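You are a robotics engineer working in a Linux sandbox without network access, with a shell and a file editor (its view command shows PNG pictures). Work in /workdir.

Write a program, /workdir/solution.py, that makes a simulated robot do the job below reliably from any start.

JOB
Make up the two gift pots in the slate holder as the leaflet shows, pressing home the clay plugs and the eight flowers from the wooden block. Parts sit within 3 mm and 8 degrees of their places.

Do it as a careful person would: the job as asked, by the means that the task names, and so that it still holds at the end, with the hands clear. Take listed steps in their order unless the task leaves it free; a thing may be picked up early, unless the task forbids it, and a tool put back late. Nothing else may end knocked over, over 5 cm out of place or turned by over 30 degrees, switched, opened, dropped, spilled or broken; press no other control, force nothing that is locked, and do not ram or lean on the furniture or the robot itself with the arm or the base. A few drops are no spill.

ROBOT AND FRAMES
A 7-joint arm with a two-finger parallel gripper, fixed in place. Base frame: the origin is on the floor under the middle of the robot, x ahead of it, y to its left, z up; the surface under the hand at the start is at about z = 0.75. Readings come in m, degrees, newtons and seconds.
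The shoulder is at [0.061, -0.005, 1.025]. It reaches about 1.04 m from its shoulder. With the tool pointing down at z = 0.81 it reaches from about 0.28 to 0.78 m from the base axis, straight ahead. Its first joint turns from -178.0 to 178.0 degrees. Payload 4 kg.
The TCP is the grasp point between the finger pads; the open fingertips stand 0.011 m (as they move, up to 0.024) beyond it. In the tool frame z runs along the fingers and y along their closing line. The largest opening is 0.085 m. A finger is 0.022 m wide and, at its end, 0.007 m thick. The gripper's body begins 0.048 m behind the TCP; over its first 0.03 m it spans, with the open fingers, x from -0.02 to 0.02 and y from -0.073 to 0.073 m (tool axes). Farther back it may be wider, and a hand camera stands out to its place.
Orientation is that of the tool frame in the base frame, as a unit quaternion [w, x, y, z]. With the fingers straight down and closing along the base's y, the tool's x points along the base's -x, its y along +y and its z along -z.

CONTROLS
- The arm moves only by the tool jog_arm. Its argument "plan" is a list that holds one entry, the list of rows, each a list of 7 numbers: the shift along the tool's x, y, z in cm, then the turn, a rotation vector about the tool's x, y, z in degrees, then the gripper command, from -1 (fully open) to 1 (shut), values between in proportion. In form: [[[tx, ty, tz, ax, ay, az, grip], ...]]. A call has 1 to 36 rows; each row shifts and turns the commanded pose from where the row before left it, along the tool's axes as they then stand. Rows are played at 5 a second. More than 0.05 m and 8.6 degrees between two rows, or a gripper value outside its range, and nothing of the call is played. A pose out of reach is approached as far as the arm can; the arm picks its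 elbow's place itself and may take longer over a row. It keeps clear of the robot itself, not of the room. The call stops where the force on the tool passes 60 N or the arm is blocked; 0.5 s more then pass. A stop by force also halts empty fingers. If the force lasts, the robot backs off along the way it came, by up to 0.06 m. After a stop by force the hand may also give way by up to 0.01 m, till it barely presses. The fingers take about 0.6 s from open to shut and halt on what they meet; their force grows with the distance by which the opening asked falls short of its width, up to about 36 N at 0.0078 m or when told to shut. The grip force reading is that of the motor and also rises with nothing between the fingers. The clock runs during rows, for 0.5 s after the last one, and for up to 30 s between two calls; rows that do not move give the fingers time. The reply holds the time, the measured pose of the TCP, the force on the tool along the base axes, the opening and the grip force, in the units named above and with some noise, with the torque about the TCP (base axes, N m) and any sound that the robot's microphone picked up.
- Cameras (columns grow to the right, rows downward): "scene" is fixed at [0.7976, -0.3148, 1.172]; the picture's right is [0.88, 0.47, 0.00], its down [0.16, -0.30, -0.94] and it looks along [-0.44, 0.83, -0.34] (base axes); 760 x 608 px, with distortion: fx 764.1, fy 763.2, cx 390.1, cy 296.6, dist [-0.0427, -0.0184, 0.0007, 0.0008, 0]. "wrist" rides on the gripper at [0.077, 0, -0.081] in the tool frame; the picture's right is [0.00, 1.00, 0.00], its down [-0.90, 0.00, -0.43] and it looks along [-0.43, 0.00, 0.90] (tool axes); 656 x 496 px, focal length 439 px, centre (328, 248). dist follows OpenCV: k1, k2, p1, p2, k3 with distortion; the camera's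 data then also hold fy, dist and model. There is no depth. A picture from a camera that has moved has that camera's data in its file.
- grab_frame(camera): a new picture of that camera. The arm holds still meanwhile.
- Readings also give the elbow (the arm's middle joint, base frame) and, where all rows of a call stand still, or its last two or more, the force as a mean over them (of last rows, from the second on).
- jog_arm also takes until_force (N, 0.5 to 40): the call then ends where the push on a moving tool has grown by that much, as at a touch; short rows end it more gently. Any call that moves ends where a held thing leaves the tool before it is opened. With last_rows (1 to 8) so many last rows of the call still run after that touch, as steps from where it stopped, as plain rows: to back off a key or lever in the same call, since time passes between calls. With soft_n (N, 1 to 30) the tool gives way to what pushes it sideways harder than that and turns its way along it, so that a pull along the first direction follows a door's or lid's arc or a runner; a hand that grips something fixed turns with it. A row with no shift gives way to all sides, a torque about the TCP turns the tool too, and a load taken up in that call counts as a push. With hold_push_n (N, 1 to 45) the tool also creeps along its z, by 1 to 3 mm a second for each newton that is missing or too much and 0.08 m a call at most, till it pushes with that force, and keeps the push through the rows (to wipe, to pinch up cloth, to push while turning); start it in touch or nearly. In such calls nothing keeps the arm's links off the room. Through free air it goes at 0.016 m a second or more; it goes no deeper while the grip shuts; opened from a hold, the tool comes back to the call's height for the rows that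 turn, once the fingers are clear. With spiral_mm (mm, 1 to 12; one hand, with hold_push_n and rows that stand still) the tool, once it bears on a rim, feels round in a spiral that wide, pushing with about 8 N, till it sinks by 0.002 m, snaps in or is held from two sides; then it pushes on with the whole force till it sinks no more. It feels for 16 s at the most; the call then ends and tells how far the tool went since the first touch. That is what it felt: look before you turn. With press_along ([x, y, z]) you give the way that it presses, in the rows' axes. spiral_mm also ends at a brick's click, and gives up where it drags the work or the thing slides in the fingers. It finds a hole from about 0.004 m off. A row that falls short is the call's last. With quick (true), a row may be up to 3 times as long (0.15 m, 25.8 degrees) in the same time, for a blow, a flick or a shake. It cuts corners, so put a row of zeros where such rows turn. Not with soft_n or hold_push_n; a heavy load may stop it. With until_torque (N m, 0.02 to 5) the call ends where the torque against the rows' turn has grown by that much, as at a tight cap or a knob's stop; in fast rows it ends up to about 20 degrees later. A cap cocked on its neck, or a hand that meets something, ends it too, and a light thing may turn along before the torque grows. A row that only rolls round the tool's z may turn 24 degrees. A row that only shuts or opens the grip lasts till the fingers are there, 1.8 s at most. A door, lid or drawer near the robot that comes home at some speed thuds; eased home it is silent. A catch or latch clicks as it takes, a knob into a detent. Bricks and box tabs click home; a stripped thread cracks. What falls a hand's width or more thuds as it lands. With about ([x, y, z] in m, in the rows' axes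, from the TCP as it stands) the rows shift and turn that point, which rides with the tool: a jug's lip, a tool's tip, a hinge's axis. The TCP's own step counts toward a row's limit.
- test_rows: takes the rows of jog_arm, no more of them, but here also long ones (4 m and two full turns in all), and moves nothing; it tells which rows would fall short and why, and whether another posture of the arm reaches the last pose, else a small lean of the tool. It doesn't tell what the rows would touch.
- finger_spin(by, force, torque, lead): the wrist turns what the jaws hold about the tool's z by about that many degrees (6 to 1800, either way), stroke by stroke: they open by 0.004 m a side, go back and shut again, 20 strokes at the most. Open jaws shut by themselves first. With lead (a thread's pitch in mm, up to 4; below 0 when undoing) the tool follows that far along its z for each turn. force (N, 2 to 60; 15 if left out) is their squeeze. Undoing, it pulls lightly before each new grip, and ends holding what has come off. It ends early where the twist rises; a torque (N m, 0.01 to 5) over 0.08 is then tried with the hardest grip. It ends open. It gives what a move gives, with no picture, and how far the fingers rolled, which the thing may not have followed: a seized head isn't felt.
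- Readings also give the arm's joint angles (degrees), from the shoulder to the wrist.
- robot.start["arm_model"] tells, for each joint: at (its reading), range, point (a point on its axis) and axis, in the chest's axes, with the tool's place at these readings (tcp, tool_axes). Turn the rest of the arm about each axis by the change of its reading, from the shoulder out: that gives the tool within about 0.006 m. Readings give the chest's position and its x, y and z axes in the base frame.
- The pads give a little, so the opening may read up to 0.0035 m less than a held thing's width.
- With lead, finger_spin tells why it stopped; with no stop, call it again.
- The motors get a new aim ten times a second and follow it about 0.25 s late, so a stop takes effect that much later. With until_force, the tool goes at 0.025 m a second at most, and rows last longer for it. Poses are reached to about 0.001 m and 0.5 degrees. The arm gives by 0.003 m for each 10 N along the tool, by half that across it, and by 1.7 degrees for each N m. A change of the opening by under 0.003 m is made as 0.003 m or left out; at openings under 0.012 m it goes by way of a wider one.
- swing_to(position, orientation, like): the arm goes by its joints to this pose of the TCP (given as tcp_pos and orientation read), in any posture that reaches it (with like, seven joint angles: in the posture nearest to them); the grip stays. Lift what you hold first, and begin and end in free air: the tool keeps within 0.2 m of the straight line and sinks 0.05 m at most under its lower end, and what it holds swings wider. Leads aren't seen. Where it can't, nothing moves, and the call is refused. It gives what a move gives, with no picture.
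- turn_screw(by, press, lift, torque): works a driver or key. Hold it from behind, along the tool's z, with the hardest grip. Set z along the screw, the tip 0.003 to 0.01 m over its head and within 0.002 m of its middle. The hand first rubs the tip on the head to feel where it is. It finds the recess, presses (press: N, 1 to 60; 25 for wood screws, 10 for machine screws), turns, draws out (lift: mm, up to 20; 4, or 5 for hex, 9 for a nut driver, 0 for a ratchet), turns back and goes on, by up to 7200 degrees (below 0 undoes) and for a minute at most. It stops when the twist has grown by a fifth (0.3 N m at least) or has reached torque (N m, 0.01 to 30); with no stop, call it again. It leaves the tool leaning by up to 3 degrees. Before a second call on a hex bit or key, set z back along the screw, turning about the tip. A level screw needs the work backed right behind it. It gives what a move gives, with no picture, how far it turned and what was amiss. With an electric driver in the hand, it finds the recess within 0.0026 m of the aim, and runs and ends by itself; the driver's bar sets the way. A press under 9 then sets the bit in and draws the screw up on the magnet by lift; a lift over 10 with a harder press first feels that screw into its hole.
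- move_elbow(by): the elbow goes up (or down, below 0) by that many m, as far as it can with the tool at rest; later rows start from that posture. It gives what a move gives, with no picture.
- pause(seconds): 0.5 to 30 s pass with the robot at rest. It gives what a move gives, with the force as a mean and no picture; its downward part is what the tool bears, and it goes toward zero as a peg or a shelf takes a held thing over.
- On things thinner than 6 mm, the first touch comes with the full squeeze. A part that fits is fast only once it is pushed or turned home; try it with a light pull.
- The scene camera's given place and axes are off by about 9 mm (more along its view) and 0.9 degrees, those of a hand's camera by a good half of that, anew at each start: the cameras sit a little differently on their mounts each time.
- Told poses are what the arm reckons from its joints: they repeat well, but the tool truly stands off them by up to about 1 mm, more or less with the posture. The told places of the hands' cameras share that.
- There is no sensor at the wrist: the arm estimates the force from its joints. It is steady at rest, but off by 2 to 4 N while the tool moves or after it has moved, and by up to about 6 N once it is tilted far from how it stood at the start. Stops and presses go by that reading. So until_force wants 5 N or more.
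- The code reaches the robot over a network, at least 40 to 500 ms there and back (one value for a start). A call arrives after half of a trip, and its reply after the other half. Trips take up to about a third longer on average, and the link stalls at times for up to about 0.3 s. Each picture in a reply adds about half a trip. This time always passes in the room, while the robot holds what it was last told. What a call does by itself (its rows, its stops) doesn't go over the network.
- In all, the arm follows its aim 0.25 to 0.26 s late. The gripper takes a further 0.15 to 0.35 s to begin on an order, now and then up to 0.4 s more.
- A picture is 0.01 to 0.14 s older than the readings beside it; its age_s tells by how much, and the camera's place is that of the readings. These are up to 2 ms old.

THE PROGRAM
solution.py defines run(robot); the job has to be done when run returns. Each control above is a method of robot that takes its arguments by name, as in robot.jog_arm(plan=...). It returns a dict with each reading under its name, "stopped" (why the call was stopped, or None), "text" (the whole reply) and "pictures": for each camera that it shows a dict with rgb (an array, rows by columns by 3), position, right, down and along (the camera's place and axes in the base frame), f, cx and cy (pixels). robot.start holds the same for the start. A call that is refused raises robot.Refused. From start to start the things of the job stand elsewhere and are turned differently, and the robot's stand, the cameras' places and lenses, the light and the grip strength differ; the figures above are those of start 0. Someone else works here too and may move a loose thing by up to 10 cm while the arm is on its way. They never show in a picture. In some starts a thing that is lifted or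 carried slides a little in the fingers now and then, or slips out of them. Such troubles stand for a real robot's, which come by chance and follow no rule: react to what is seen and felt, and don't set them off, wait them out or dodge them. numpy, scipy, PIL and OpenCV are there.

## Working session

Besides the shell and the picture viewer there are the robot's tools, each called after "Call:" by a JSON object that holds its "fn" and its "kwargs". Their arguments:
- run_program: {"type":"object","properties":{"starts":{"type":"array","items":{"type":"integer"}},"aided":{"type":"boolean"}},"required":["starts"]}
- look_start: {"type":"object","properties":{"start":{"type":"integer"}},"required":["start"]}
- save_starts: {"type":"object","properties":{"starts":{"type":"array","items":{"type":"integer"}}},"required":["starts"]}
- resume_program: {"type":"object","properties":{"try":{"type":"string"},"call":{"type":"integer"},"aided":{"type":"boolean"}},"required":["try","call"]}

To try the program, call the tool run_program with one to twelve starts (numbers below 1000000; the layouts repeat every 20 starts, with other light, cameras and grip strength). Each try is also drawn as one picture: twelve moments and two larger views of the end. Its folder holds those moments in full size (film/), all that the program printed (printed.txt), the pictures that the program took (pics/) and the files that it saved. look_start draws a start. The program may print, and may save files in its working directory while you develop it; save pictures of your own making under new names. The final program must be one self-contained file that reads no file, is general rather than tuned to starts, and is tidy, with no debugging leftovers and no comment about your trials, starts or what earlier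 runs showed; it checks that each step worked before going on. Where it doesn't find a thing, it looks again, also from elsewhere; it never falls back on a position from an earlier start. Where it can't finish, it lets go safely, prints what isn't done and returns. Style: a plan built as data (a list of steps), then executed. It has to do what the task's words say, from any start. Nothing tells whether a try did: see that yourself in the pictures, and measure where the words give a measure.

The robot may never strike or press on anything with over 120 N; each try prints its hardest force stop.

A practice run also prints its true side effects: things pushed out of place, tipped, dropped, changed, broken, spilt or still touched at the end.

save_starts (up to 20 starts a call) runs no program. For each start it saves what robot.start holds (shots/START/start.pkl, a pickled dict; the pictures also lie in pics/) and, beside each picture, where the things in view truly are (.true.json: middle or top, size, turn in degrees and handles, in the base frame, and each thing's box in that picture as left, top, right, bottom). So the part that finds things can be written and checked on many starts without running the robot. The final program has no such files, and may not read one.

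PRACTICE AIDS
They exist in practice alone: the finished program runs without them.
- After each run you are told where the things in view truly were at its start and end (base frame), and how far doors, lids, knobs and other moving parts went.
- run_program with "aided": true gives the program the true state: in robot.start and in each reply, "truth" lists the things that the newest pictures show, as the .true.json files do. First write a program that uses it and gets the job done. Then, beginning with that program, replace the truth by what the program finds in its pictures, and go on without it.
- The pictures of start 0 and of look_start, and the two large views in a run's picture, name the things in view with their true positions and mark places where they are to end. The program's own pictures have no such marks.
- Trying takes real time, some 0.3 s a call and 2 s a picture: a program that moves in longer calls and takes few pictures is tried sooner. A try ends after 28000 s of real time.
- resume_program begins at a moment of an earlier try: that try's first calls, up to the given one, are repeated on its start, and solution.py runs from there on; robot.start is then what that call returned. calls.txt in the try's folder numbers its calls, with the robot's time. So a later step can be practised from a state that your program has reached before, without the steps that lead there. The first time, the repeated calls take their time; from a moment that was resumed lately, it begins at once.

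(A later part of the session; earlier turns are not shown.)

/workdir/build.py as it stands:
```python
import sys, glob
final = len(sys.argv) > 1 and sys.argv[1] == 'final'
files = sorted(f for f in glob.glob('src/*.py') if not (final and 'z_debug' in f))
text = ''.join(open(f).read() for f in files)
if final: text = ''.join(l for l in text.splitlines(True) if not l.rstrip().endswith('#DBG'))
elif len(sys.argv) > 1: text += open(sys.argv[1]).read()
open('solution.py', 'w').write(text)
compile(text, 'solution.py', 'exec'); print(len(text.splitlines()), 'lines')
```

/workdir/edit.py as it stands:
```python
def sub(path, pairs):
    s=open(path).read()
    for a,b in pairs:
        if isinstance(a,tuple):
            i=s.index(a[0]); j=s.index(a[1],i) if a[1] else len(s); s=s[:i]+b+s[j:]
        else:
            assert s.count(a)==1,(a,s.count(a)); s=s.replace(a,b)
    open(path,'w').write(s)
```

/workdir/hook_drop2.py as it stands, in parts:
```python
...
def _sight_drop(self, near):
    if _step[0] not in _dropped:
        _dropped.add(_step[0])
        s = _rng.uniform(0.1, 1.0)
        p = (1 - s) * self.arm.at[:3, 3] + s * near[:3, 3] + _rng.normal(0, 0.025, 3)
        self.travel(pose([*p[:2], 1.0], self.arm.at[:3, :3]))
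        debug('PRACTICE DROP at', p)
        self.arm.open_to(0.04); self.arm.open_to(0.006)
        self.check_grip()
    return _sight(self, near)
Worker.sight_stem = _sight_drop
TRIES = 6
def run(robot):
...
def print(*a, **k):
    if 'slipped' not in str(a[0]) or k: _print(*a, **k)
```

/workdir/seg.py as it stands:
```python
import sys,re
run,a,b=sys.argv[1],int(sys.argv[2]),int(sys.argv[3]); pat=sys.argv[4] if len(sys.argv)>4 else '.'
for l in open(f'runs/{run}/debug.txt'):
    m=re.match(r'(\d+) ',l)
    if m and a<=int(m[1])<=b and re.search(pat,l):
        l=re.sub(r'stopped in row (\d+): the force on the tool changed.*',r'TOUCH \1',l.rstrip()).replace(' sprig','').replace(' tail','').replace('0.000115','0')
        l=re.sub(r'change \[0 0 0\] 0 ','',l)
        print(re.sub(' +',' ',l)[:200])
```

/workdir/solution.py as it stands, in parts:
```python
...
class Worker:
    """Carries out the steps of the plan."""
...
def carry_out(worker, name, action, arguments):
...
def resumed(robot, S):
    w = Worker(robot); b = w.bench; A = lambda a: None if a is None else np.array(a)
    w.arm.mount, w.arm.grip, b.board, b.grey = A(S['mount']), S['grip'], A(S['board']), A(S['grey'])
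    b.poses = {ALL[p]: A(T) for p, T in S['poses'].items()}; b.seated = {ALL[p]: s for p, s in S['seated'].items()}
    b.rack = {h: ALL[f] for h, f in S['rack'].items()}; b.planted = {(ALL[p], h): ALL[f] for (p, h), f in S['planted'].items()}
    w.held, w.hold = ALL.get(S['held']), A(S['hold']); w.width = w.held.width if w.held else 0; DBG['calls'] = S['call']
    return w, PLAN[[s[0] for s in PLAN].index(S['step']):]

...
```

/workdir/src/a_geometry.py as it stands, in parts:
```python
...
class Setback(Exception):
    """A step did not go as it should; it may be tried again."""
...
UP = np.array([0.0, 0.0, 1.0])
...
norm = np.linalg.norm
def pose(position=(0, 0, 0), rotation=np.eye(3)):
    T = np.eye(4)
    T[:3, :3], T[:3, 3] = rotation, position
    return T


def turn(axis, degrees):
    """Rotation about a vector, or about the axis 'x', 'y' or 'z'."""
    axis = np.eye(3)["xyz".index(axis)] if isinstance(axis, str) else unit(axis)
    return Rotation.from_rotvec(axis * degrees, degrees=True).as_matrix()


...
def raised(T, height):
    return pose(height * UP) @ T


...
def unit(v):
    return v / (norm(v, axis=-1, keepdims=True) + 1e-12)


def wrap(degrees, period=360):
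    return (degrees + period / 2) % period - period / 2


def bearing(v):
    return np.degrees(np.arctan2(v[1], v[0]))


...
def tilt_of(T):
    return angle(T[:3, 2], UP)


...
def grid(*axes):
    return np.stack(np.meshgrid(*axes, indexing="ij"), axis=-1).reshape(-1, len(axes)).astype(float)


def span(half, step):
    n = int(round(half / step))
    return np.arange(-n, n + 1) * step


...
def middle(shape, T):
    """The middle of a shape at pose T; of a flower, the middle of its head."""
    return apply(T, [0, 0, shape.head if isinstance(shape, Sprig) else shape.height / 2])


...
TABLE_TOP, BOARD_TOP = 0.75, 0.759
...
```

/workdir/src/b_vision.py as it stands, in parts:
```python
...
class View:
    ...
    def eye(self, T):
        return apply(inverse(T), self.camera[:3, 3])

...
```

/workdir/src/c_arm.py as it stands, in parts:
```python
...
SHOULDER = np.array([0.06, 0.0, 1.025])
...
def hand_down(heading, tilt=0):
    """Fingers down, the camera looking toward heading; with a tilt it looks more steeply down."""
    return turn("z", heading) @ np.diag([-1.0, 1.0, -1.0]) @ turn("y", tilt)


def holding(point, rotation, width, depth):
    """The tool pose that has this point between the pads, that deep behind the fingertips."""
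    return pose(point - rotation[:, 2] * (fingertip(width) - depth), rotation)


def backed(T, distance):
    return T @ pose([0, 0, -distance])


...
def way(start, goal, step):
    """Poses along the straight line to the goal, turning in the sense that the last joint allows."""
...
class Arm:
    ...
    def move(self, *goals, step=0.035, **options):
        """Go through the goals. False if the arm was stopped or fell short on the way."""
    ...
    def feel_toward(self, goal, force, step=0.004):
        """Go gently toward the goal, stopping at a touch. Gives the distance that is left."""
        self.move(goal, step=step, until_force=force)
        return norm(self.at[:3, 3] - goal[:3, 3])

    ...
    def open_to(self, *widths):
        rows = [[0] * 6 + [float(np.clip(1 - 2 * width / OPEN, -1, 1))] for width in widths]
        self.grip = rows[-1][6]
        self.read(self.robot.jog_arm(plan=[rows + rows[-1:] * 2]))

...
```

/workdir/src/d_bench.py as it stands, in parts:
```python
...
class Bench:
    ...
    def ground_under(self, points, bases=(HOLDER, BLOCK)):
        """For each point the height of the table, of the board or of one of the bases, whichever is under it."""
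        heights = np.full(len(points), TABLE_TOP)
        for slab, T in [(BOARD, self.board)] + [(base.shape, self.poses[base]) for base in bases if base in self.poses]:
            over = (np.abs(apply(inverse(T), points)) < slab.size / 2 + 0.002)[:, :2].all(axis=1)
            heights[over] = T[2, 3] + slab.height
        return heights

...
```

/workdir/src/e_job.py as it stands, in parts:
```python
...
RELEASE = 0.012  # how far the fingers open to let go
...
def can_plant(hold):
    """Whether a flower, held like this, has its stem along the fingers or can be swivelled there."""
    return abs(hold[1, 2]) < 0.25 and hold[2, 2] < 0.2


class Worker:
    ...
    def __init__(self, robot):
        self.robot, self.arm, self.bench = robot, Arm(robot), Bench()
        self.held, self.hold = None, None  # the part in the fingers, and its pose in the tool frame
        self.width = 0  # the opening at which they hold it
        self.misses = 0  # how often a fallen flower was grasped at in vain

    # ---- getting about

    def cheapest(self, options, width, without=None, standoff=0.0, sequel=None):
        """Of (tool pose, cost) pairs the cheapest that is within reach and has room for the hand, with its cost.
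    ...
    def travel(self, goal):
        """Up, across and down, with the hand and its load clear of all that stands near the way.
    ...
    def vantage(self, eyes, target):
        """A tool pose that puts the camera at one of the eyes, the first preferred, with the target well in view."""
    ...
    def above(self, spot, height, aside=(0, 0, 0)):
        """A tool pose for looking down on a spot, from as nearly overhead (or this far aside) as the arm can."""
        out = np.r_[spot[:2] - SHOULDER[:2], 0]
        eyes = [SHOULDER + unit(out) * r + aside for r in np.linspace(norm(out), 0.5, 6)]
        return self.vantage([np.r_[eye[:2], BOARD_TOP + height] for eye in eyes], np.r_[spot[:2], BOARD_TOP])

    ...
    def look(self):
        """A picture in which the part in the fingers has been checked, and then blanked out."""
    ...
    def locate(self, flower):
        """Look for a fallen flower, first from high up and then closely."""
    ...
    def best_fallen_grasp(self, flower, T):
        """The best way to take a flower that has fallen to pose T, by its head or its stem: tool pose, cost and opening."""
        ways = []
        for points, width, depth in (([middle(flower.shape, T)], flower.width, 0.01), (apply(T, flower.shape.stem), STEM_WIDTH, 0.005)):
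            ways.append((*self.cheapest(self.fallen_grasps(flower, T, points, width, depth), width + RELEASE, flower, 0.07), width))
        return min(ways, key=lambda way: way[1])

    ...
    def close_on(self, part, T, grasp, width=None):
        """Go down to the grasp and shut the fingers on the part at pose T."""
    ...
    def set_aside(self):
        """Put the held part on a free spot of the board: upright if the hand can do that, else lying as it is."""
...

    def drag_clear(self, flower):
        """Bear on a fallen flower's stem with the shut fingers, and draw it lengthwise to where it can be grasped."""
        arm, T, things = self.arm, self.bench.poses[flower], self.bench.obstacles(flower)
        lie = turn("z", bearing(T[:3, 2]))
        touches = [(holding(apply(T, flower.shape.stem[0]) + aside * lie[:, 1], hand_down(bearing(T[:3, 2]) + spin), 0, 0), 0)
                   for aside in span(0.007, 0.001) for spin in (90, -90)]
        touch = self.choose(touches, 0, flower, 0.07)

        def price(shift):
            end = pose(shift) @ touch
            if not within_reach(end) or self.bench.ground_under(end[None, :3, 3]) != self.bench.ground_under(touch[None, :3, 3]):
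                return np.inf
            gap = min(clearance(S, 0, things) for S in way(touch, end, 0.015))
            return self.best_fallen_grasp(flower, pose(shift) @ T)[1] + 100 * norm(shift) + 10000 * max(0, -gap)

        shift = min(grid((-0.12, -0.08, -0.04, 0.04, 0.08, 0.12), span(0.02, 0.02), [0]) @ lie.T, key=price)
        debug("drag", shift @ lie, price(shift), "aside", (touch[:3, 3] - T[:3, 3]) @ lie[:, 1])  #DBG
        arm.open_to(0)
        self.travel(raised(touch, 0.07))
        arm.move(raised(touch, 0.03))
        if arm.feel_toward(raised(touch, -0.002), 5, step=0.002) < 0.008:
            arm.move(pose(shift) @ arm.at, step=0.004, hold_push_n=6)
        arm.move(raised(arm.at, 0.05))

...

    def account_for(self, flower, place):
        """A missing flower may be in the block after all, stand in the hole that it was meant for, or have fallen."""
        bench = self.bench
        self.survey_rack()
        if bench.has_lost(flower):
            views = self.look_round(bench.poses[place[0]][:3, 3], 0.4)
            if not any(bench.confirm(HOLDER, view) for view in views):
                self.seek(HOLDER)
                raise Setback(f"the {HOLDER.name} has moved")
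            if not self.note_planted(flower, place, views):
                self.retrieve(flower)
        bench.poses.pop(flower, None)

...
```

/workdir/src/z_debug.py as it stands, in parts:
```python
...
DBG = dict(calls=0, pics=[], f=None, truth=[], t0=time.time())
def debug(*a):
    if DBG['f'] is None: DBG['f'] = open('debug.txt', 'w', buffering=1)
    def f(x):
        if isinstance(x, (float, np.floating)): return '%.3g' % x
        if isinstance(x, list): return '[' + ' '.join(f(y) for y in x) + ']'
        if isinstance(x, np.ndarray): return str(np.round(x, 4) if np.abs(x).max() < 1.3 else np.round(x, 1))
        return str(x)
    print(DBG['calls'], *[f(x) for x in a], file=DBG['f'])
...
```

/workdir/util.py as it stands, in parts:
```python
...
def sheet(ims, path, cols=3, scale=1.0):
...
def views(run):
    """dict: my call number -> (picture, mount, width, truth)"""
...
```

```bash
cd /workdir && for s in 151 152 153 154 155 156; do echo == $s; grep " share " runs/063_start$s/debug.txt | awk '{k=$1; a[k]=a[k]" "$4":"$5; if(!(k in o)){o[k]=++n; ks[n]=k}} END{for(i=1;i<=n&&i<=7;i++) print ks[i],a[ks[i]]}'; done; python3 - <<'EOF'
from util import *
V=views('063_start151'); ks=sorted(V)
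ims=[]
for k in [354,361,363,365,368]:
    k=max(j for j in ks if j<=k); im=V[k][0]['rgb'].copy(); cv2.putText(im,str(k),(5,20),0,0.6,(255,0,0),2); ims.append(im)
sheet(ims,'v/a.png',3,0.9)
EOF
```

```text
== 151
20  cot:1 sta:1 bun:1 sta:1 str:1 bun:1 sta:1 bun:1
134  cot:1 sta:1 cot:0.128 sta:1 str:1 bun:1 sta:1 bun:1
205  cot:1 sta:1 cot:0.128 sta:1 cot:0.577 cot:0.333 sta:1 bun:1
302  cot:1 sta:1 cot:0.128 sta:1 cot:0.577 cot:0.333 sta:1 cot:0.667
365  cot:1 sta:0.974 cot:0.205 sta:1 cot:0.564 cot:0.333 sta:1 cot:0.667
379  cot:1 sta:1 cot:0.0769 sta:1 cot:0.551 cot:0.333 sta:1 cot:0.667
393  cot:1 sta:1 cot:0.128 sta:1 cot:0.564 cot:0.333 sta:1 cot:0.667
== 152
21  cot:1 sta:1 bun:1 sta:1 str:1 bun:1 sta:1 bun:1
168  cot:1 sta:0.974 cot:0.128 sta:1 str:1 bun:1 sta:1 bun:1
243  cot:1 sta:1 bun:0 sta:1 str:1 cot:0.308 sta:1 bun:1
338  cot:1 sta:1 bun:0 sta:1 str:1 cot:0.308 sta:1 cot:0.59
388  cot:1 sta:1 cot:0.179 sta:1 str:1 cot:0.282 sta:1 cot:0.5
438  cot:1 sta:1 cot:0.103 sta:1 str:0.974 cot:0.282 sta:1 cot:0.538
488  cot:1 sta:1 cot:0.205 sta:1 str:1 cot:0.256 sta:1 cot:0.667
== 153
21  cot:1 sta:1 bun:1 sta:1 str:1 bun:1 sta:1 bun:1
131  cot:1 sta:1 cot:0.0513 sta:1 str:1 bun:1 sta:1 bun:1
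267  cot:1 sta:1 cot:0.0513 sta:1 str:1 cot:0.256 sta:1 bun:1
363  cot:1 sta:1 cot:0.0769 sta:1 str:1 cot:0.333 sta:1 cot:0.641
427  cot:1 sta:1 bun:0 sta:1 str:1 cot:0.333 sta:1 cot:0.667
496  cot:1 cot:0.128 cot:0.103 sta:1 str:1 bun:0 sta:1 cot:0.667
593  cot:1 cot:0.103 cot:0.103 bun:0 str:1 cot:0.333 sta:1 cot:0.667
== 154
22  cot:1 sta:1 bun:1 sta:1 str:1 bun:1 sta:1 bun:1
136  cot:1 sta:1 cot:0.0769 sta:1 str:1 bun:1 sta:1 bun:1
237  cot:1 sta:1 bun:0 sta:1 str:0.974 cot:0.333 sta:1 bun:1
317  cot:1 sta:1 cot:0.179 sta:1 str:1 cot:0.333 sta:1 bun:1
390  cot:1 sta:1 bun:0 sta:1 str:1 cot:0.103 sta:1 cot:0.667
479  cot:1 cot:0.154 bun:0 sta:1 str:1 cot:0.333 sta:1 cot:0.641
571  cot:1 cot:0.128 cot:0.154 sta:1 str:1 bun:0 sta:1 cot:0.5
== 155
22  cot:1 sta:1 bun:1 sta:1 str:1 bun:1 sta:1 bun:1
172  cot:1 sta:1 cot:0.0256 sta:1 str:1 bun:1 sta:1 bun:1
242  cot:1 sta:1 cot:0.0256 sta:1 str:1 bun:0 sta:1 bun:1
314  cot:1 sta:1 cot:0.103 sta:1 str:1 bun:0 sta:1 cot:0.667
403  cot:1 cot:0.0256 cot:0.0256 sta:1 str:1 bun:0 sta:1 cot:0.667
498  cot:1 cot:0.0513 cot:0.0256 bun:0 str:1 bun:0 sta:1 cot:0.667
568  cot:1 bun:0 cot:0.0256 cot:0.0769 str:1 bun:0 cot:0.333 cot:0.667
== 156
20  cot:1 sta:1 bun:1 sta:1 str:1 bun:1 sta:1 bun:1
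132  cot:1 sta:1 cot:0.333 sta:1 str:1 bun:1 sta:1 bun:1
202  cot:1 sta:1 cot:0.256 sta:1 str:1 cot:0.0513 sta:1 bun:1
254  cot:1 sta:1 bun:0 sta:1 str:1 cot:0.103 sta:1 bun:1
372  cot:1 sta:1 bun:0 sta:1 str:1 bun:0 sta:1 bun:1
471  cot:1 sta:1 bun:0 sta:1 str:1 cot:0.0513 sta:1 bun:1
564  cot:1 sta:1 bun:0 sta:1 str:1 cot:0.103 sta:1 bun:1
```

View /workdir/v/a.png

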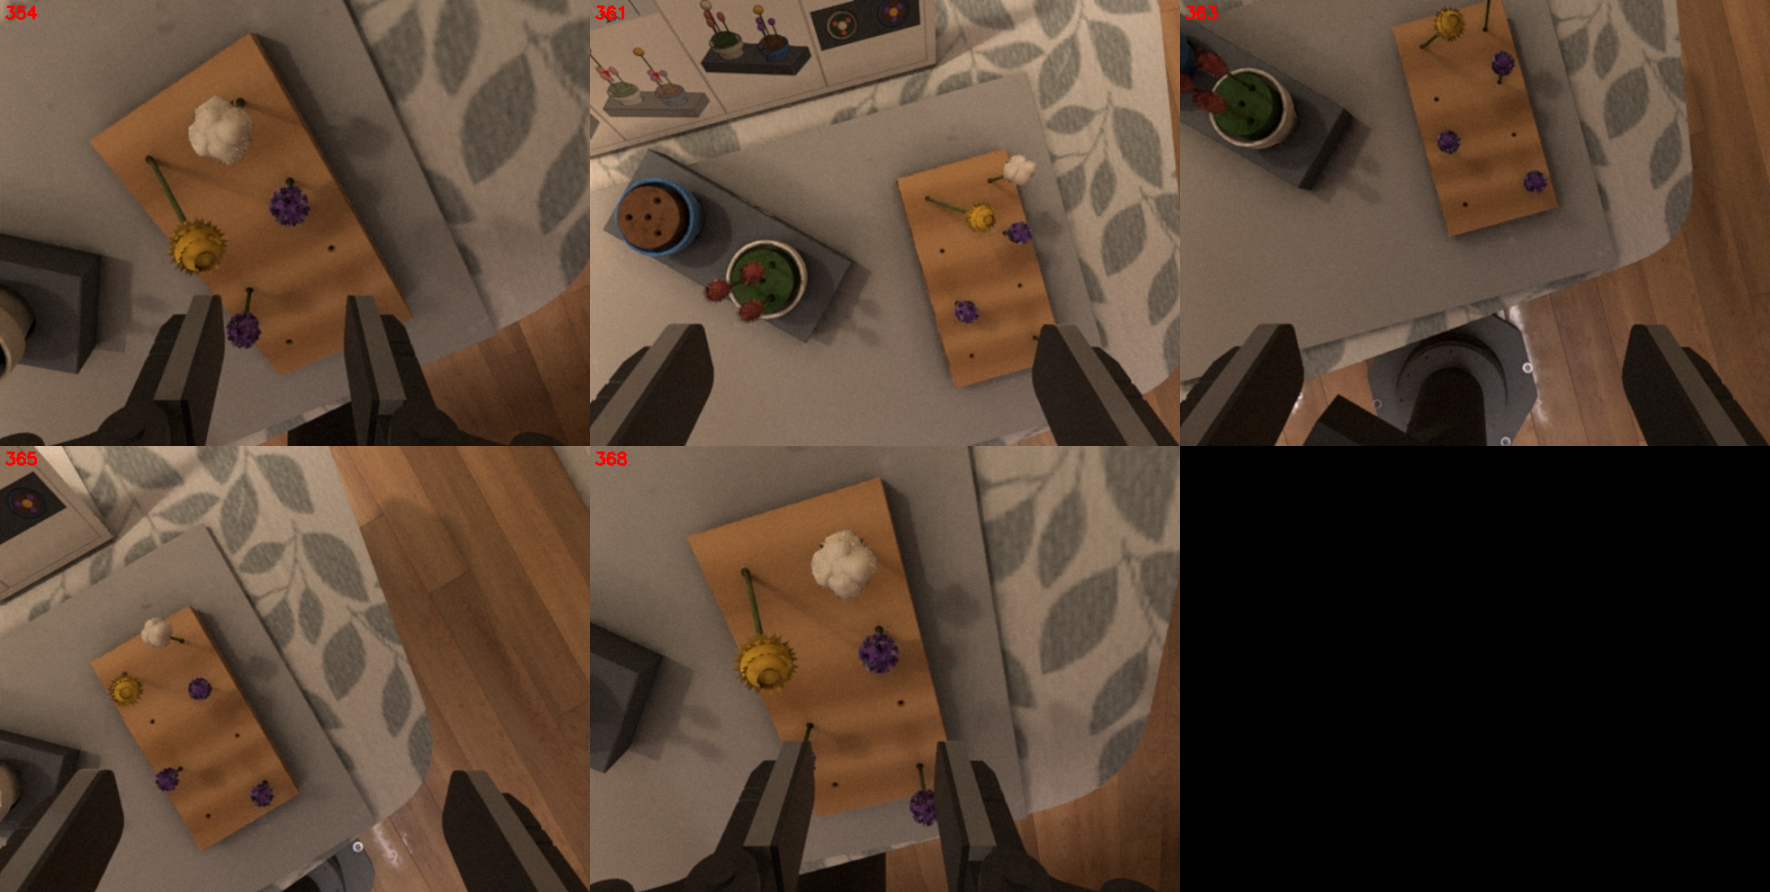

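```bash
cd /workdir && cat > e.py <<'EOF'
from edit import sub
sub('src/e_job.py', [
(('    def drag_clear(self', '    def account_for(self'),
'''    def best_push(self, flower, slant, length):
        """The best way to push a fallen flower by its head, so far and at this slant to its stem: tool pose, cost and shift."""
        bench, T = self.bench, self.bench.poses[flower]
        heading, head = bearing(T[:3, 2]) + slant, middle(flower.shape, T)
        behind, shift = turn("z", heading)[:, 0] * [[flower.waist - flower.shape.height - 0.013], [length + 0.006]]
        floor, *grounds = bench.ground_under(np.array([head, head + behind, head + shift]))
        if max(grounds) > floor:
            return None, np.inf, shift
        foot = np.r_[head[:2], floor + 0.002] + behind
        touches = [(holding(foot + aside * unit(np.cross(UP, shift)), hand_down(heading + spin, tilt), 0, -abs(tilt) / 8000),
                    1000 * abs(aside) + abs(tilt) / 4) for aside, spin, tilt in grid(span(0.006, 0.002), (90, -90), span(24, 12))]

        def path(touch):
            return max(self.cheapest([(S, 0)], 0, flower)[1] for S in way(touch, pose(shift) @ touch, 0.02))

        touch, cost = self.cheapest(touches, 0, flower, 0.07, path)
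        return touch, cost + 100 * length + self.best_fallen_grasp(flower, pose(length * unit(shift)) @ T)[1], shift

    def push_clear(self, flower):
        """Push a fallen flower to where it can be grasped. Of pushes that are about as good, chance picks one."""
        arm = self.arm
        moves = np.vstack([grid(range(0, 360, 30), [0.03]), grid((-12, 0, 12, 168, 180, 192), (0.06, 0.11))])
        touch, cost, shift = min((self.best_push(flower, *move) for move in moves), key=lambda push: push[1] + self.chance.uniform(0, 15))
        debug("drag", wrap(bearing(shift) - bearing(self.bench.poses[flower][:3, 2])), norm(shift), cost, "lean", 0 if touch is None else 180 - tilt_of(touch))  #DBG
        if cost == np.inf:
            raise Setback(f"the hand cannot get at the {flower.name}")
        arm.open_to(0)
        self.travel(backed(touch, 0.08))
        short = arm.feel_toward(touch, 6)
        if short < 0.012:
            arm.feel_toward(pose(shift) @ raised(arm.at, min(short, 0.002)), 10)
        arm.move(backed(arm.at, 0.06))

    def retrieve(self, flower):
        """Take up a fallen flower across its head. If that cannot be done where it is, it is first brought to a free spot."""
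        arm, bench = self.arm, self.bench
        for _ in range(4):
            self.locate(flower)
            grasp, cost, width = self.best_fallen_grasp(flower, bench.poses[flower])
            debug("ways", (round(float(cost), 1), width * 1000), "misses", self.misses, "tilt", 0 if grasp is None else 180 - tilt_of(grasp))  #DBG
            if cost + 12 * self.misses > 28:
                self.misses = 0
                self.push_clear(flower)
                continue
            arm.open_to(width + RELEASE)
            self.travel(raised(grasp, 0.07))
            self.misses += 1
            self.close_on(flower, bench.poses[flower], grasp, width)
            self.misses = 0
            del bench.poses[flower]
            arm.move(raised(arm.at, 0.03), step=0.01)
            self.look()  #DBG
            if width == flower.width and can_plant(self.hold):
                return
            self.set_aside()
        raise Setback(f"the {flower.name} cannot be taken by its head")

'''),
('''        self.misses = 0  # how often a fallen flower was grasped at in vain
''', '''        self.misses = 0  # how often a fallen flower was grasped at in vain
        self.chance = np.random.default_rng(0)
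'''),
])
EOF
python3 e.py; for s in 151 152 154 156; do python3 - <<EOF
L=[eval(l) for l in open('runs/063_start$s/states.txt')]
print($s,[(l['call'],l['step'][:5]+l['step'][-6:]) for l in L if l['call']>150 and l['poses'].keys()&{'bunny tail','statice sprig','cotton boll','straw flower'}][:24])
EOF
done
```

```text
151 [(198, 'bunnyk left'), (295, 'bunny right'), (422, 'stati front'), (495, 'statik left'), (563, 'stati right'), (678, 'cottomiddle'), (799, 'strawmiddle'), (826, 'strawmiddle'), (853, 'strawmiddle'), (880, 'strawmiddle'), (907, 'strawmiddle')]
152 [(161, 'bunny front'), (236, 'bunnyk left'), (331, 'bunny right'), (381, 'bunny right'), (431, 'bunny right'), (481, 'bunny right'), (531, 'bunny right'), (596, 'stati front'), (665, 'statik left'), (732, 'stati right'), (795, 'cottomiddle'), (863, 'strawmiddle')]
154 [(230, 'bunnyk left'), (383, 'bunny right'), (472, 'stati front'), (563, 'stati front'), (658, 'stati front'), (749, 'stati front'), (844, 'stati front'), (950, 'statik left'), (1022, 'stati right'), (1118, 'stati right'), (1186, 'cottomiddle'), (1213, 'cottomiddle'), (1240, 'cottomiddle'), (1267, 'cottomiddle'), (1294, 'cottomiddle'), (1337, 'strawmiddle')]
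156 [(195, 'bunnyk left'), (246, 'bunnyk left'), (365, 'bunnyk left'), (464, 'bunnyk left'), (557, 'bunnyk left'), (671, 'bunny right'), (765, 'stati front'), (817, 'stati front'), (937, 'statik left'), (1009, 'stati right'), (1078, 'cottomiddle'), (1151, 'strawmiddle')]
```

```bash
cd /workdir && cat > mkmulti.py <<'EOF'
"""mkmulti.py nsteps tries run:call ...: exp.py that resumes from whichever of these moments the robot is at"""
import sys,os
n,tries=int(sys.argv[1]),int(sys.argv[2]); states=[]
for a in sys.argv[3:]:
    run,call=a.split(':'); call=int(call)
    S=[l for l in open(f'runs/{run}/states.txt') if eval(l)['call']==call][-1]
    jog=[l for l in open(f'runs/{run}/debug.txt') if ' jog ' in l and int(l.split()[0])<=call][-1]
    p=[float(x)/1000 for x in jog.split('[')[1].split(']')[0].split()]
    states.append(f'({p},{S.strip()})')
open('exp.py','w').write(f'''
TRIES={tries}
STATES=[{",".join(states)}]
def run(robot):
    worker, steps = resumed(robot, min(STATES,key=lambda s:norm(np.array(s[0])-robot.start["tcp_pos"]))[1])
    steps = steps[:{n}]
    while steps and carry_out(worker, *steps[0]):
        steps.pop(0)
    carry_out(worker, "clear the hand", Worker.finish, ())
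    print("Not done:", [s[0] for s in steps])
''')
os.system('python3 build.py exp.py')
EOF
cat > t_push.py <<'EOF'
import sys,time,numpy as np
import solution as S
from solution import *
S.debug=lambda *a:print(*a) if a[0]=='drag' else None; S.debug_reply=lambda a:None
class R: 
    start=dict(orientation=[0,0,1,0],tcp_pos=[0.45,0.3,0.95],gripper_width=0.085,wrist_force=[0,0,0],text='')
import re
for run,call,fit in [('063_start151',826,825),('063_start152',381,375),('063_start154',563,555),('063_start154',1213,1212),('063_start156',246,240)]:
    st=[eval(l) for l in open(f'runs/{run}/states.txt') if eval(l)['call']==call][-1]
    w,steps=resumed(R,st); fl=steps[0][2][0]
    t=time.time()
    moves = np.vstack([grid(range(0, 360, 30), [0.03]), grid((-12, 0, 12, 168, 180, 192), (0.06, 0.11))])
    res=sorted([(round(w.best_push(fl,*m)[1],1),m.tolist()) for m in moves])
    print(run,fl.name,round(w.best_fallen_grasp(fl,w.bench.poses[fl])[1],1),res[:6],round(time.time()-t,1))
EOF
python3 build.py && python3 t_push.py
```

```text
1726 lines
063_start151 straw flower 278.9 [(np.float64(20.9), [0.0, 0.03]), (np.float64(23.7), [330.0, 0.03]), (np.float64(27.9), [-12.0, 0.06]), (np.float64(29.5), [0.0, 0.06]), (np.float64(40.1), [12.0, 0.06]), (np.float64(58.0), [30.0, 0.03])] 7.8
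063_start152 bunny tail 37.0 [(np.float64(10.3), [30.0, 0.03]), (np.float64(13.3), [60.0, 0.03]), (np.float64(17.8), [240.0, 0.03]), (np.float64(18.1), [12.0, 0.06]), (np.float64(19.4), [0.0, 0.03]), (np.float64(20.1), [210.0, 0.03])] 7.9
063_start154 statice sprig 225.0 [(np.float64(21.4), [-12.0, 0.11]), (np.float64(22.9), [0.0, 0.11]), (np.float64(24.8), [0.0, 0.06]), (np.float64(29.5), [120.0, 0.03]), (np.float64(30.5), [12.0, 0.11]), (np.float64(30.9), [-12.0, 0.06])] 6.6
063_start154 cotton boll 42.5 [(np.float64(16.8), [30.0, 0.03]), (np.float64(21.2), [270.0, 0.03]), (np.float64(36.5), [240.0, 0.03]), (np.float64(40.4), [210.0, 0.03]), (np.float64(74.3), [192.0, 0.06]), (np.float64(80.5), [12.0, 0.06])] 8.9
063_start156 bunny tail 40.5 [(np.float64(21.7), [12.0, 0.06]), (np.float64(22.7), [30.0, 0.03]), (np.float64(23.2), [0.0, 0.03]), (np.float64(23.9), [0.0, 0.06]), (np.float64(26.7), [12.0, 0.11]), (np.float64(29.1), [0.0, 0.11])] 8.9
```

```bash
cd /workdir && python3 mkmulti.py 1 3 063_start151:799 063_start152:331 063_start154:472 063_start154:1186 063_start156:195 058_start148:398 058_start147:494
```

```text
1736 lines
```

Call:
{"fn": "resume_program", "kwargs": {"try": "063_start152", "call": 331, "aided": true}}

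```text
start 152: the program ran to its end; ended at 947 s after 154 calls; force stops 0; side effects: none; picture: runs/064_start152/film.png
truly, at the start (base frame, m): slate pot holder middle [0.37, 0.398, 0.774], turned -34.0 degrees; white gift pot middle [0.03, 0.657, 0.776], turned -154.0 degrees; blue gift pot middle [0.277, 0.703, 0.786], turned -94.0 degrees; green clay plug middle [0.125, 0.387, 0.788], turned -130.0 degrees; wired bunny tail middle [0.445, 0.195, 0.801], turned -45.0 degrees; wired bunny tail middle [0.522, 0.189, 0.801], turned -45.0 degrees; wired bunny tail middle [0.515, 0.267, 0.801], turned -45.0 degrees; wired cotton boll middle [0.591, 0.259, 0.815], turned -45.0 degrees; brown clay plug middle [0.176, 0.543, 0.788], turned -82.0 degrees; wired statice sprig middle [0.487, 0.153, 0.798], turned -45.0 degrees; wired statice sprig middle [0.48, 0.231, 0.798], turned -45.0 degrees; wired statice sprig middle [0.557, 0.224, 0.798], turned -45.0 degrees; wired straw flower middle [0.549, 0.301, 0.814], turned -45.0 degrees; grey project board middle [0.34, 0.403, 0.754], turned -45.0 degrees; flower block middle [0.518, 0.228, 0.771], turned -45.0 degrees
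truly, at the end (base frame, m): slate pot holder middle [0.37, 0.398, 0.774], turned -34.0 degrees; white gift pot middle [0.327, 0.427, 0.796], turned 79.0 degrees; blue gift pot middle [0.413, 0.368, 0.796], turned -125.0 degrees; green clay plug middle [0.327, 0.427, 0.802], turned -153.0 degrees; wired bunny tail middle [0.364, 0.382, 0.794], turned -155.0 degrees; wired bunny tail middle [0.382, 0.403, 0.835], turned -108.0 degrees; wired bunny tail middle [0.203, 0.276, 0.754], turned 28.0 degrees; wired cotton boll middle [0.591, 0.259, 0.815], turned -45.0 degrees; brown clay plug middle [0.413, 0.368, 0.802], turned -155.0 degrees; wired statice sprig middle [0.487, 0.153, 0.798], turned -45.0 degrees; wired statice sprig middle [0.48, 0.231, 0.798], turned -45.0 degrees; wired statice sprig middle [0.558, 0.224, 0.798], turned -45.0 degrees; wired straw flower middle [0.549, 0.302, 0.814], turned -45.0 degrees; grey project board middle [0.34, 0.403, 0.754], turned -45.0 degrees; flower block middle [0.518, 0.228, 0.771], turned -45.0 degrees; gift pot pair leaflet middle [0.566, 0.581, 0.883], turned -45.0 degrees
bunny tail into the green plug, back right: the arm was stopped on its way
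bunny tail into the green plug, back right: the bunny tail slipped out of the fingers
bunny tail into the green plug, back right: the arm was stopped on its way
Not done: ['bunny tail into the green plug, back right']
```

Call:
{"fn": "resume_program", "kwargs": {"try": "063_start156", "call": 195, "aided": true}}

```text
start 156: the program ran to its end; ended at 540 s after 87 calls; force stops 0; side effects: none; picture: runs/065_start156/film.png
truly, at the start (base frame, m): slate pot holder middle [0.313, 0.464, 0.774], turned -42.0 degrees; white gift pot middle [0.308, 0.616, 0.786], turned -47.0 degrees; blue gift pot middle [0.062, 0.703, 0.786], turned -88.0 degrees; green clay plug middle [0.266, 0.375, 0.788], turned -137.0 degrees; wired bunny tail middle [0.4, 0.231, 0.801], turned -42.0 degrees; wired bunny tail middle [0.478, 0.228, 0.801], turned -42.0 degrees; wired bunny tail middle [0.467, 0.305, 0.801], turned -42.0 degrees; wired cotton boll middle [0.545, 0.301, 0.815], turned -42.0 degrees; brown clay plug middle [0.126, 0.45, 0.788], turned -96.0 degrees; wired statice sprig middle [0.444, 0.191, 0.798], turned -42.0 degrees; wired statice sprig middle [0.433, 0.268, 0.798], turned -42.0 degrees; wired statice sprig middle [0.511, 0.265, 0.798], turned -42.0 degrees; wired straw flower middle [0.498, 0.342, 0.814], turned -42.0 degrees; flower block middle [0.472, 0.266, 0.771], turned -42.0 degrees; grey project board middle [0.286, 0.434, 0.754], turned -42.0 degrees; gift pot pair leaflet middle [0.554, 0.594, 0.883], turned -44.0 degrees
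truly, at the end (base frame, m): slate pot holder middle [0.313, 0.464, 0.774], turned -42.0 degrees; white gift pot middle [0.275, 0.499, 0.796], turned -45.0 degrees; blue gift pot middle [0.352, 0.429, 0.796], turned -116.0 degrees; green clay plug middle [0.275, 0.499, 0.802], turned -162.0 degrees; wired bunny tail middle [0.4, 0.231, 0.801], turned -42.0 degrees; wired bunny tail middle [0.27, 0.513, 0.854], turned -124.0 degrees; wired bunny tail middle [0.407, 0.509, 0.763], turned -61.0 degrees; wired cotton boll middle [0.545, 0.301, 0.815], turned -42.0 degrees; brown clay plug middle [0.352, 0.429, 0.804], turned -163.0 degrees; wired statice sprig middle [0.444, 0.191, 0.798], turned -42.0 degrees; wired statice sprig middle [0.433, 0.268, 0.798], turned -42.0 degrees; wired statice sprig middle [0.511, 0.265, 0.798], turned -42.0 degrees; wired straw flower middle [0.498, 0.342, 0.814], turned -42.0 degrees; grey project board middle [0.286, 0.434, 0.754], turned -42.0 degrees; gift pot pair leaflet middle [0.554, 0.594, 0.883], turned -44.0 degrees; flower block middle [0.472, 0.266, 0.771], turned -42.0 degrees
Not done: []
```

Call:
{"fn": "resume_program", "kwargs": {"try": "063_start154", "call": 472, "aided": true}}

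```text
start 154: the program ran to its end; ended at 1377 s after 93 calls; force stops 0; side effects: none; picture: runs/066_start154/film.png
truly, at the start (base frame, m): slate pot holder middle [0.494, 0.302, 0.774], turned -115.0 degrees; white gift pot middle [0.348, 0.34, 0.786], turned -102.0 degrees; blue gift pot middle [0.332, 0.677, 0.786], turned -70.0 degrees; green clay plug middle [0.112, 0.488, 0.788], turned -142.0 degrees; wired bunny tail middle [0.538, 0.166, 0.801], turned -43.0 degrees; wired bunny tail middle [0.616, 0.162, 0.801], turned -43.0 degrees; wired bunny tail middle [0.607, 0.239, 0.801], turned -43.0 degrees; wired cotton boll middle [0.683, 0.234, 0.815], turned -43.0 degrees; brown clay plug middle [0.161, 0.559, 0.788], turned -9.0 degrees; wired statice sprig middle [0.582, 0.125, 0.798], turned -43.0 degrees; wired statice sprig middle [0.572, 0.203, 0.798], turned -43.0 degrees; wired statice sprig middle [0.65, 0.198, 0.798], turned -43.0 degrees; wired straw flower middle [0.64, 0.275, 0.814], turned -43.0 degrees; flower block middle [0.611, 0.2, 0.771], turned -43.0 degrees
truly, at the end (base frame, m): slate pot holder middle [0.495, 0.302, 0.774], turned -115.0 degrees; white gift pot middle [0.519, 0.348, 0.796], turned -119.0 degrees; blue gift pot middle [0.472, 0.254, 0.796], turned -96.0 degrees; green clay plug middle [0.519, 0.348, 0.802], turned 119.0 degrees; wired bunny tail middle [0.541, 0.182, 0.787], turned 92.0 degrees; wired bunny tail middle [0.506, 0.356, 0.854], turned -23.0 degrees; wired bunny tail middle [0.532, 0.356, 0.855], turned 70.0 degrees; wired cotton boll middle [0.685, 0.235, 0.815], turned -43.0 degrees; brown clay plug middle [0.472, 0.254, 0.802], turned -115.0 degrees;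 wired statice sprig middle [0.581, 0.125, 0.798], turned -43.0 degrees; wired statice sprig middle [0.573, 0.203, 0.798], turned -43.0 degrees; wired statice sprig middle [0.459, 0.26, 0.851], turned 146.0 degrees; wired straw flower middle [0.64, 0.277, 0.814], turned -43.0 degrees; grey project board middle [0.429, 0.372, 0.754], turned -43.0 degrees; flower block middle [0.611, 0.201, 0.771], turned -43.0 degrees; gift pot pair leaflet middle [0.647, 0.576, 0.883], turned -45.0 degrees
Not done: []
```

Call:
{"fn": "resume_program", "kwargs": {"try": "063_start151", "call": 799, "aided": true}}

```text
start 151: the program ran to its end; ended at 1938 s after 88 calls; force stops 0; side effects: none; picture: runs/067_start151/film.png
truly, at the start (base frame, m): slate pot holder middle [0.405, 0.438, 0.774], turned 90.0 degrees; white gift pot middle [0.246, 0.306, 0.786], turned 150.0 degrees; blue gift pot middle [0.188, 0.694, 0.786], turned -86.0 degrees; green clay plug middle [0.087, 0.656, 0.788], turned 14.0 degrees; wired bunny tail middle [0.429, 0.195, 0.801], turned -45.0 degrees; wired bunny tail middle [0.507, 0.189, 0.801], turned -45.0 degrees; wired bunny tail middle [0.5, 0.266, 0.801], turned -45.0 degrees; wired cotton boll middle [0.576, 0.259, 0.815], turned -45.0 degrees; brown clay plug middle [-0.004, 0.511, 0.788], turned 30.0 degrees; wired statice sprig middle [0.472, 0.153, 0.798], turned -45.0 degrees; wired statice sprig middle [0.464, 0.231, 0.798], turned -45.0 degrees; wired statice sprig middle [0.542, 0.224, 0.798], turned -45.0 degrees; wired straw flower middle [0.533, 0.301, 0.814], turned -45.0 degrees; flower block middle [0.503, 0.227, 0.771], turned -45.0 degrees; grey project board middle [0.325, 0.403, 0.754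], turned -45.0 degrees; gift pot pair leaflet middle [0.576, 0.576, 0.883], turned -45.0 degrees
truly, at the end (base frame, m): slate pot holder middle [0.405, 0.438, 0.774], turned 90.0 degrees; white gift pot middle [0.407, 0.387, 0.796], turned 131.0 degrees; blue gift pot middle [0.403, 0.489, 0.796], turned -116.0 degrees; green clay plug middle [0.406, 0.387, 0.804], turned -36.0 degrees; wired bunny tail middle [0.458, 0.35, 0.783], turned -66.0 degrees; wired bunny tail middle [0.398, 0.375, 0.855], turned -116.0 degrees; wired bunny tail middle [0.486, 0.289, 0.786], turned 15.0 degrees; wired cotton boll middle [0.462, 0.291, 0.781], turned -13.0 degrees; brown clay plug middle [0.403, 0.488, 0.804], turned -31.0 degrees; wired statice sprig middle [0.407, 0.525, 0.819], turned 36.0 degrees; wired statice sprig middle [0.297, 0.553, 0.764], turned 48.0 degrees; wired statice sprig middle [0.553, 0.262, 0.789], turned 14.0 degrees; wired straw flower middle [0.403, 0.488, 0.869], turned 8.0 degrees; grey project board middle [0.325, 0.403, 0.754], turned -45.0 degrees; gift pot pair leaflet middle [0.582, 0.579, 0.883], turned -44.0 degrees; flower block middle [0.498, 0.229, 0.771], turned -43.0 degrees
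Not done: []
```

```bash
cd /workdir && P="ways|drag|SETBACK|fit (bunny|stat|cott|straw)"; F(){ python3 seg.py $1 $2 $3 "$P" | awk '/ fit /{f=$0;next} /ways/{print substr(f,1,110)} {print substr($0,1,100)}' | head -${4:-24}; echo; }; F 064_start152 330 600; F 065_start156 190 400; F 066_start154 470 700; F 067_start151 790 1000; grep -B3 "SETBACK the arm was" runs/064_start152/debug.txt | cut -c1-200
```

```text
357 fit bunny [0.4842 0.3447 0.7783] yaw 124.8 tilt 118.6 score 0.938 err [0.2 0.7 -0.7] -0.157 119
357 ways (11.2, 3.0) misses 0 tilt 0
386 fit bunny [0.3449 0.2608 0.7624] yaw 46.9 tilt 84.9 score 0.935 err [0.9 0.8 -0.6] -23.1 85
386 ways (0.5, 13.299999999999999) misses 0 tilt 0
407 SETBACK the arm was stopped on its way
443 fit bunny [0.2125 0.2807 0.7578] yaw 34.2 tilt 93.3 score 0.926 err [0.5 -0.3 -0.2] 5.2 94
443 ways (27.2, 3.0) misses 0 tilt 0
451 SETBACK the bunny slipped out of the fingers
475 SETBACK the arm was stopped on its way

221 fit bunny [0.3258 0.3482 0.7618] yaw -61.9 tilt 86.5 score 0.928 err [0.8 0.2 -1.2] -0.85 85
221 ways (10.5, 3.0) misses 0 tilt 0
247 fit bunny [0.275 0.3097 0.7625] yaw -49.4 tilt 84.1 score 0.929 err [0 -0.3 -0.5] -2.36 85
247 ways (0.2, 13.299999999999999) misses 0 tilt 0

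498 fit statice [0.4172 0.2611 0.7833] yaw 15.7 tilt 57.0 score 0.782 err [0.2 0.1 -0.7] 22.7 59
498 ways (9.7, 3.0) misses 0 tilt 0
527 fit statice [0.3388 0.2902 0.7634] yaw 43.6 tilt 81.5 score 0.869 err [-0.2 0.2 -0.6] -15.4 84
527 ways (0.8, 15.2) misses 0 tilt 0

826 fit straw flower [0.5139 0.3369 0.7814] yaw 10.9 tilt 73.6 score 0.824 err [-0.1 -1.1 -0.6] 19.9 73
826 ways (8.7, 3.0) misses 0 tilt 0
853 fit straw flower [0.2933 0.2804 0.7646] yaw 13.9 tilt 85.0 score 0.825 err [0.3 -0.6 -0.4] -15.1 84
853 ways (0.7, 20.299999999999997) misses 0 tilt 0

405   jog 804 [ 343.2  359.9 1005.2] F [0.3 1 -1.2] w 12.8 g 16 J [ 118   87  113 -118 -175] out of reach, approached as far as the arm can: row 1 (row 1: joint 6, 7 at its end (1 is at the shoulder);
406   jog 804 [ 343.7  353.8 1025. ] F [0.2 0.8 -0.3] w 12.8 g 16.8 J [ 118   86  116 -118 -175] out of reach, approached as far as the arm can: row 1 (row 1: joint 6, 7 at its end (1 is at the should
407   jog 805 [ 344.3  355.6 1022.4] F [0.6 2.4 -2.1] w 12.8 g 16 J [ 118   86  115 -118 -176] out of reach, approached as far as the arm can: row 1 (row 1: joint 6, 7 at its end (1 is at the shoulder
407 SETBACK the arm was stopped on its way
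--
473   jog 936 [ 118.3  268.1 1073.1] F [0.8 0.9 -1.7] w 85.3 g 0.1 J [-16 120  14  60 -51] out of reach, approached as far as the arm can: row 1 (row 1: the arm would meet the robot's body; short by 0
474   jog 938 [ 116.1  339.  1072.4] F [-0.1 -1 -1.1] w 85.3 g 0.1 J [  0 117   5  50 -11]
475   jog 939 [ 118.   271.5 1072.8] F [0.3 0.7 -1.9] w 85.3 g 0.1 J [-17 120  14  60 -49] out of reach, approached as far as the arm can: row 4 (row 4: the arm would meet the robot's body; short by 0
475 SETBACK the arm was stopped on its way
```

```bash
cd /workdir && grep -H "robot's body" runs/0[456]*/debug.txt | sed -E 's/runs\/([0-9]+)_start([0-9]+)\/debug.txt:/\1 \2 /; s/F \[.*\] w/w/; s/out of reach.*//' | awk '{k=$1" "$2; if(c[k]++<2) print}' | cut -c1-120 | head -40; python3 seg.py 064_start152 386 412 | grep -v "direct\|centre" | cut -c1-170
```

```text
053 144 874   jog 1872 [120.6 284.3 952.2] w 19.5 g 10.8 J [-15 132  33  46 -96] 
053 144 875   jog 1874 [120.7 284.3 952.2] w 19.5 g 10.3 J [-15 132  33  45 -96] 
064 152 471   jog 934 [ 118.3  267.9 1073. ] w 85.3 g 0.1 J [-16 121  14  60 -51] 
064 152 473   jog 936 [ 118.3  268.1 1073.1] w 85.3 g 0.1 J [-16 120  14  60 -51] 
386 fit bunny [0.3449 0.2608 0.7624] yaw 46.9 tilt 84.9 score 0.935 err [0.9 0.8 -0.6] -23.1 85
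386 ways (0.5, 13.299999999999999) misses 0 tilt 0
387 jog 762 [381.1 210. 925. ] F [-1.7 0.4 -2] w 25.5 g 0.1 J [-40 132 30 18 -33]
388 jog 766 [369.9 257.5 852. ] F [-0.4 0.3 -1] w 25.5 g 0.1 J [-29 110 21 44 -67]
389 jog 767 [369.3 258.1 832.2] F [-0.4 0.8 -0.7] w 25.5 g 0 J [-29 111 24 41 -70]
390 jog 770 [370.2 258.4 782.6] F [0.6 -1.3 2.5] w 25.2 g 0 J [-24 114 28 33 -73]
391 jog 771 [370.2 258.2 782.6] F [1 0.6 2] w 25.5 g 0.4 J [-24 114 28 33 -73]
392 jog 774 [370.2 257. 783.1] F [0.2 0.7 4.9] w 13.3 g 16.2 J [-24 114 28 33 -73]
393 jog 775 [369.6 257.7 811.4] F [0.1 -0.1 -3.3] w 13.3 g 16.8 J [-26 112 25 38 -70]
394 hold bunny [-61.9 -0.4 24] truth in hand [-25.8 -0.3 19.4] mine [-25.6 -0.1 20.7] tilt 85
394 choose [-0.0013 0.5718 0.8191] roll 39.4 lean 59.9 gap 0.0486 cost 6.94
394 choose [-0.019 0.541 0.953] roll -38.3 lean 25 gap 0.112 cost 0.232
395 jog 781 [-17.8 541.4 954.3] F [0.3 0.8 -1.9] w 13.3 g 16.7 J [-44 95 54 57 -86]
396 hold bunny [-61.9 -0.4 24] truth in hand [-26.2 -0.3 18.9] mine [-25.6 -0.1 20.7] tilt 59
396 swivel -84.9 0 [0.0001 0.5718 0.8191] [-0.007 0.5788 0.8191] [0.007 0.5651 0.8335] 59.9
397 jog 787 [ -7. 578.2 839.1] F [-1 0.3 -1.3] w 13.3 g 16.2 J [-65 112 152 6 -70]
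398 jog 788 [ -7.2 579.5 818.6] F [-0.9 1.7 1] w 13.3 g 16 J [-65 112 153 7 -68]
399 jog 792 [ 7.2 564.9 834.5] F [-0.4 0.8 -1.4] w 12.8 g 15.9 J [ 28 78 157 -60 -123]
399 hold bunny [-0.6 -0.7 80] change [61.4 -0.3 56] 85 truth in hand [-2 -49.3 -91.7] mine [-0.6 -0.3 43.5] tilt 59
400 jog 793 [ 6.8 564.7 853.9] F [-0.5 -0.1 -1.9] w 12.8 g 16.4 J [ 28 77 157 -62 -123]
400 choose [0.3423 0.4252 0.8961] roll -59.6 lean 0 gap 0.00457 cost 4.13
400 choose [0.3423 0.3502 1. ] roll -54.4 lean 0 gap 0.1 cost 1.12
401 jog 801 [ 343.9 352.5 1000. ] F [0.4 0.3 -1.9] w 12.8 g 16.1 J [ 116 89 116 -114 -175]
402 hold bunny [-0.6 -0.7 80] truth in hand [-0.9 -2.6 42] mine [-0.6 -0.3 43.5] tilt 7
402 tip [329.9 243. ] [-12.9 -1.8] gain 34.1 level 0.5
402 hold bunny [0.4 -5.9 79.7] change [1 -5.2 -0.3] 4.98 truth in hand [-0.9 -2.6 42] mine [-0.2 -2.4 43.4] tilt 7
402 choose [0.3424 0.4256 0.8961] roll -59.6 lean 4.11 gap 0.0044 cost 3.85
403 jog 802 [344. 359.5 997.6] F [0.1 0 -1.1] w 12.8 g 16.6 J [ 118 88 113 -118 -175] out of reach, approached as far as the arm can: row 3 (row 3: joint 6, 7 at its end 
404 jog 803 [ 344.1 358.3 1007.2] F [0 0.9 -1.6] w 12.8 g 16.4 J [ 119 87 114 -118 -175] out of reach, approached as far as the arm can: row 1 (row 1: joint 6, 7 at its e
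405 jog 804 [ 343.2 359.9 1005.2] F [0.3 1 -1.2] w 12.8 g 16 J [ 118 87 113 -118 -175] out of reach, approached as far as the arm can: row 1 (row 1: joint 6, 7 at its end
406 jog 804 [ 343.7 353.8 1025. ] F [0.2 0.8 -0.3] w 12.8 g 16.8 J [ 118 86 116 -118 -175] out of reach, approached as far as the arm can: row 1 (row 1: joint 6, 7 at its
407 jog 805 [ 344.3 355.6 1022.4] F [0.6 2.4 -2.1] w 12.8 g 16 J [ 118 86 115 -118 -176] out of reach, approached as far as the arm can: row 1 (row 1: joint 6, 7 at its e
407 SETBACK the arm was stopped on its way
408 jog 806 [ 344.3 355.6 1022.5] F [0.6 2.4 -2.1] w 12.8 g 16.3 J [ 118 86 115 -118 -176]
408 ===== bunny into the green plug, back right
408 choose [0.2863 0.2906 0.8349] roll -39.4 lean 0 gap 0.0495 cost 1.38
409 jog 809 [286.1 290. 914.6] F [-0.1 1.4 0.7] w 12.8 g 16.4 J [ 110 114 120 -97 -150]
410 hold bunny [0.4 -5.9 79.7] truth in hand [-0.6 -2.4 41.6] mine [-0.2 -2.4 43.4] tilt 7
411 jog 811 [286.1 289.6 899.9] F [0.6 0.3 0.3] w 12.8 g 16.4 J [ 109 115 119 -96 -150]
412 jog 815 [287.1 289.5 836.8] F [0.1 -0.1 -1.4] w 12.8 g 16 J [ 102 120 111 -92 -147] TOUCH 18
```

```bash
cd /workdir && cat > e.py <<'EOF'
from edit import sub
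sub('src/e_job.py', [
('''        eyes = [SHOULDER + unit(out) * r + aside for r in np.linspace(norm(out), 0.5, 6)]
        return self.vantage([np.r_[eye[:2], BOARD_TOP + height] for eye in eyes], np.r_[spot[:2], BOARD_TOP])''',
'''        eyes = [unit(out) * r + aside for r in np.linspace(norm(out), 0.5, 6)]
        eyes = [np.r_[(SHOULDER + eye)[:2], BOARD_TOP + height] for eye in eyes if norm(eye) > 0.29]
        return self.vantage(eyes, np.r_[spot[:2], BOARD_TOP])'''),
])
EOF
python3 e.py; sed 's/s = _rng.uniform(0.1, 1.0)/s = _rng.uniform(0.6, 1.1)/; s/^TRIES = 6/TRIES = 5/' hook_drop2.py > hook_drop3.py; python3 build.py hook_drop3.py
```

```text
1758 lines
```

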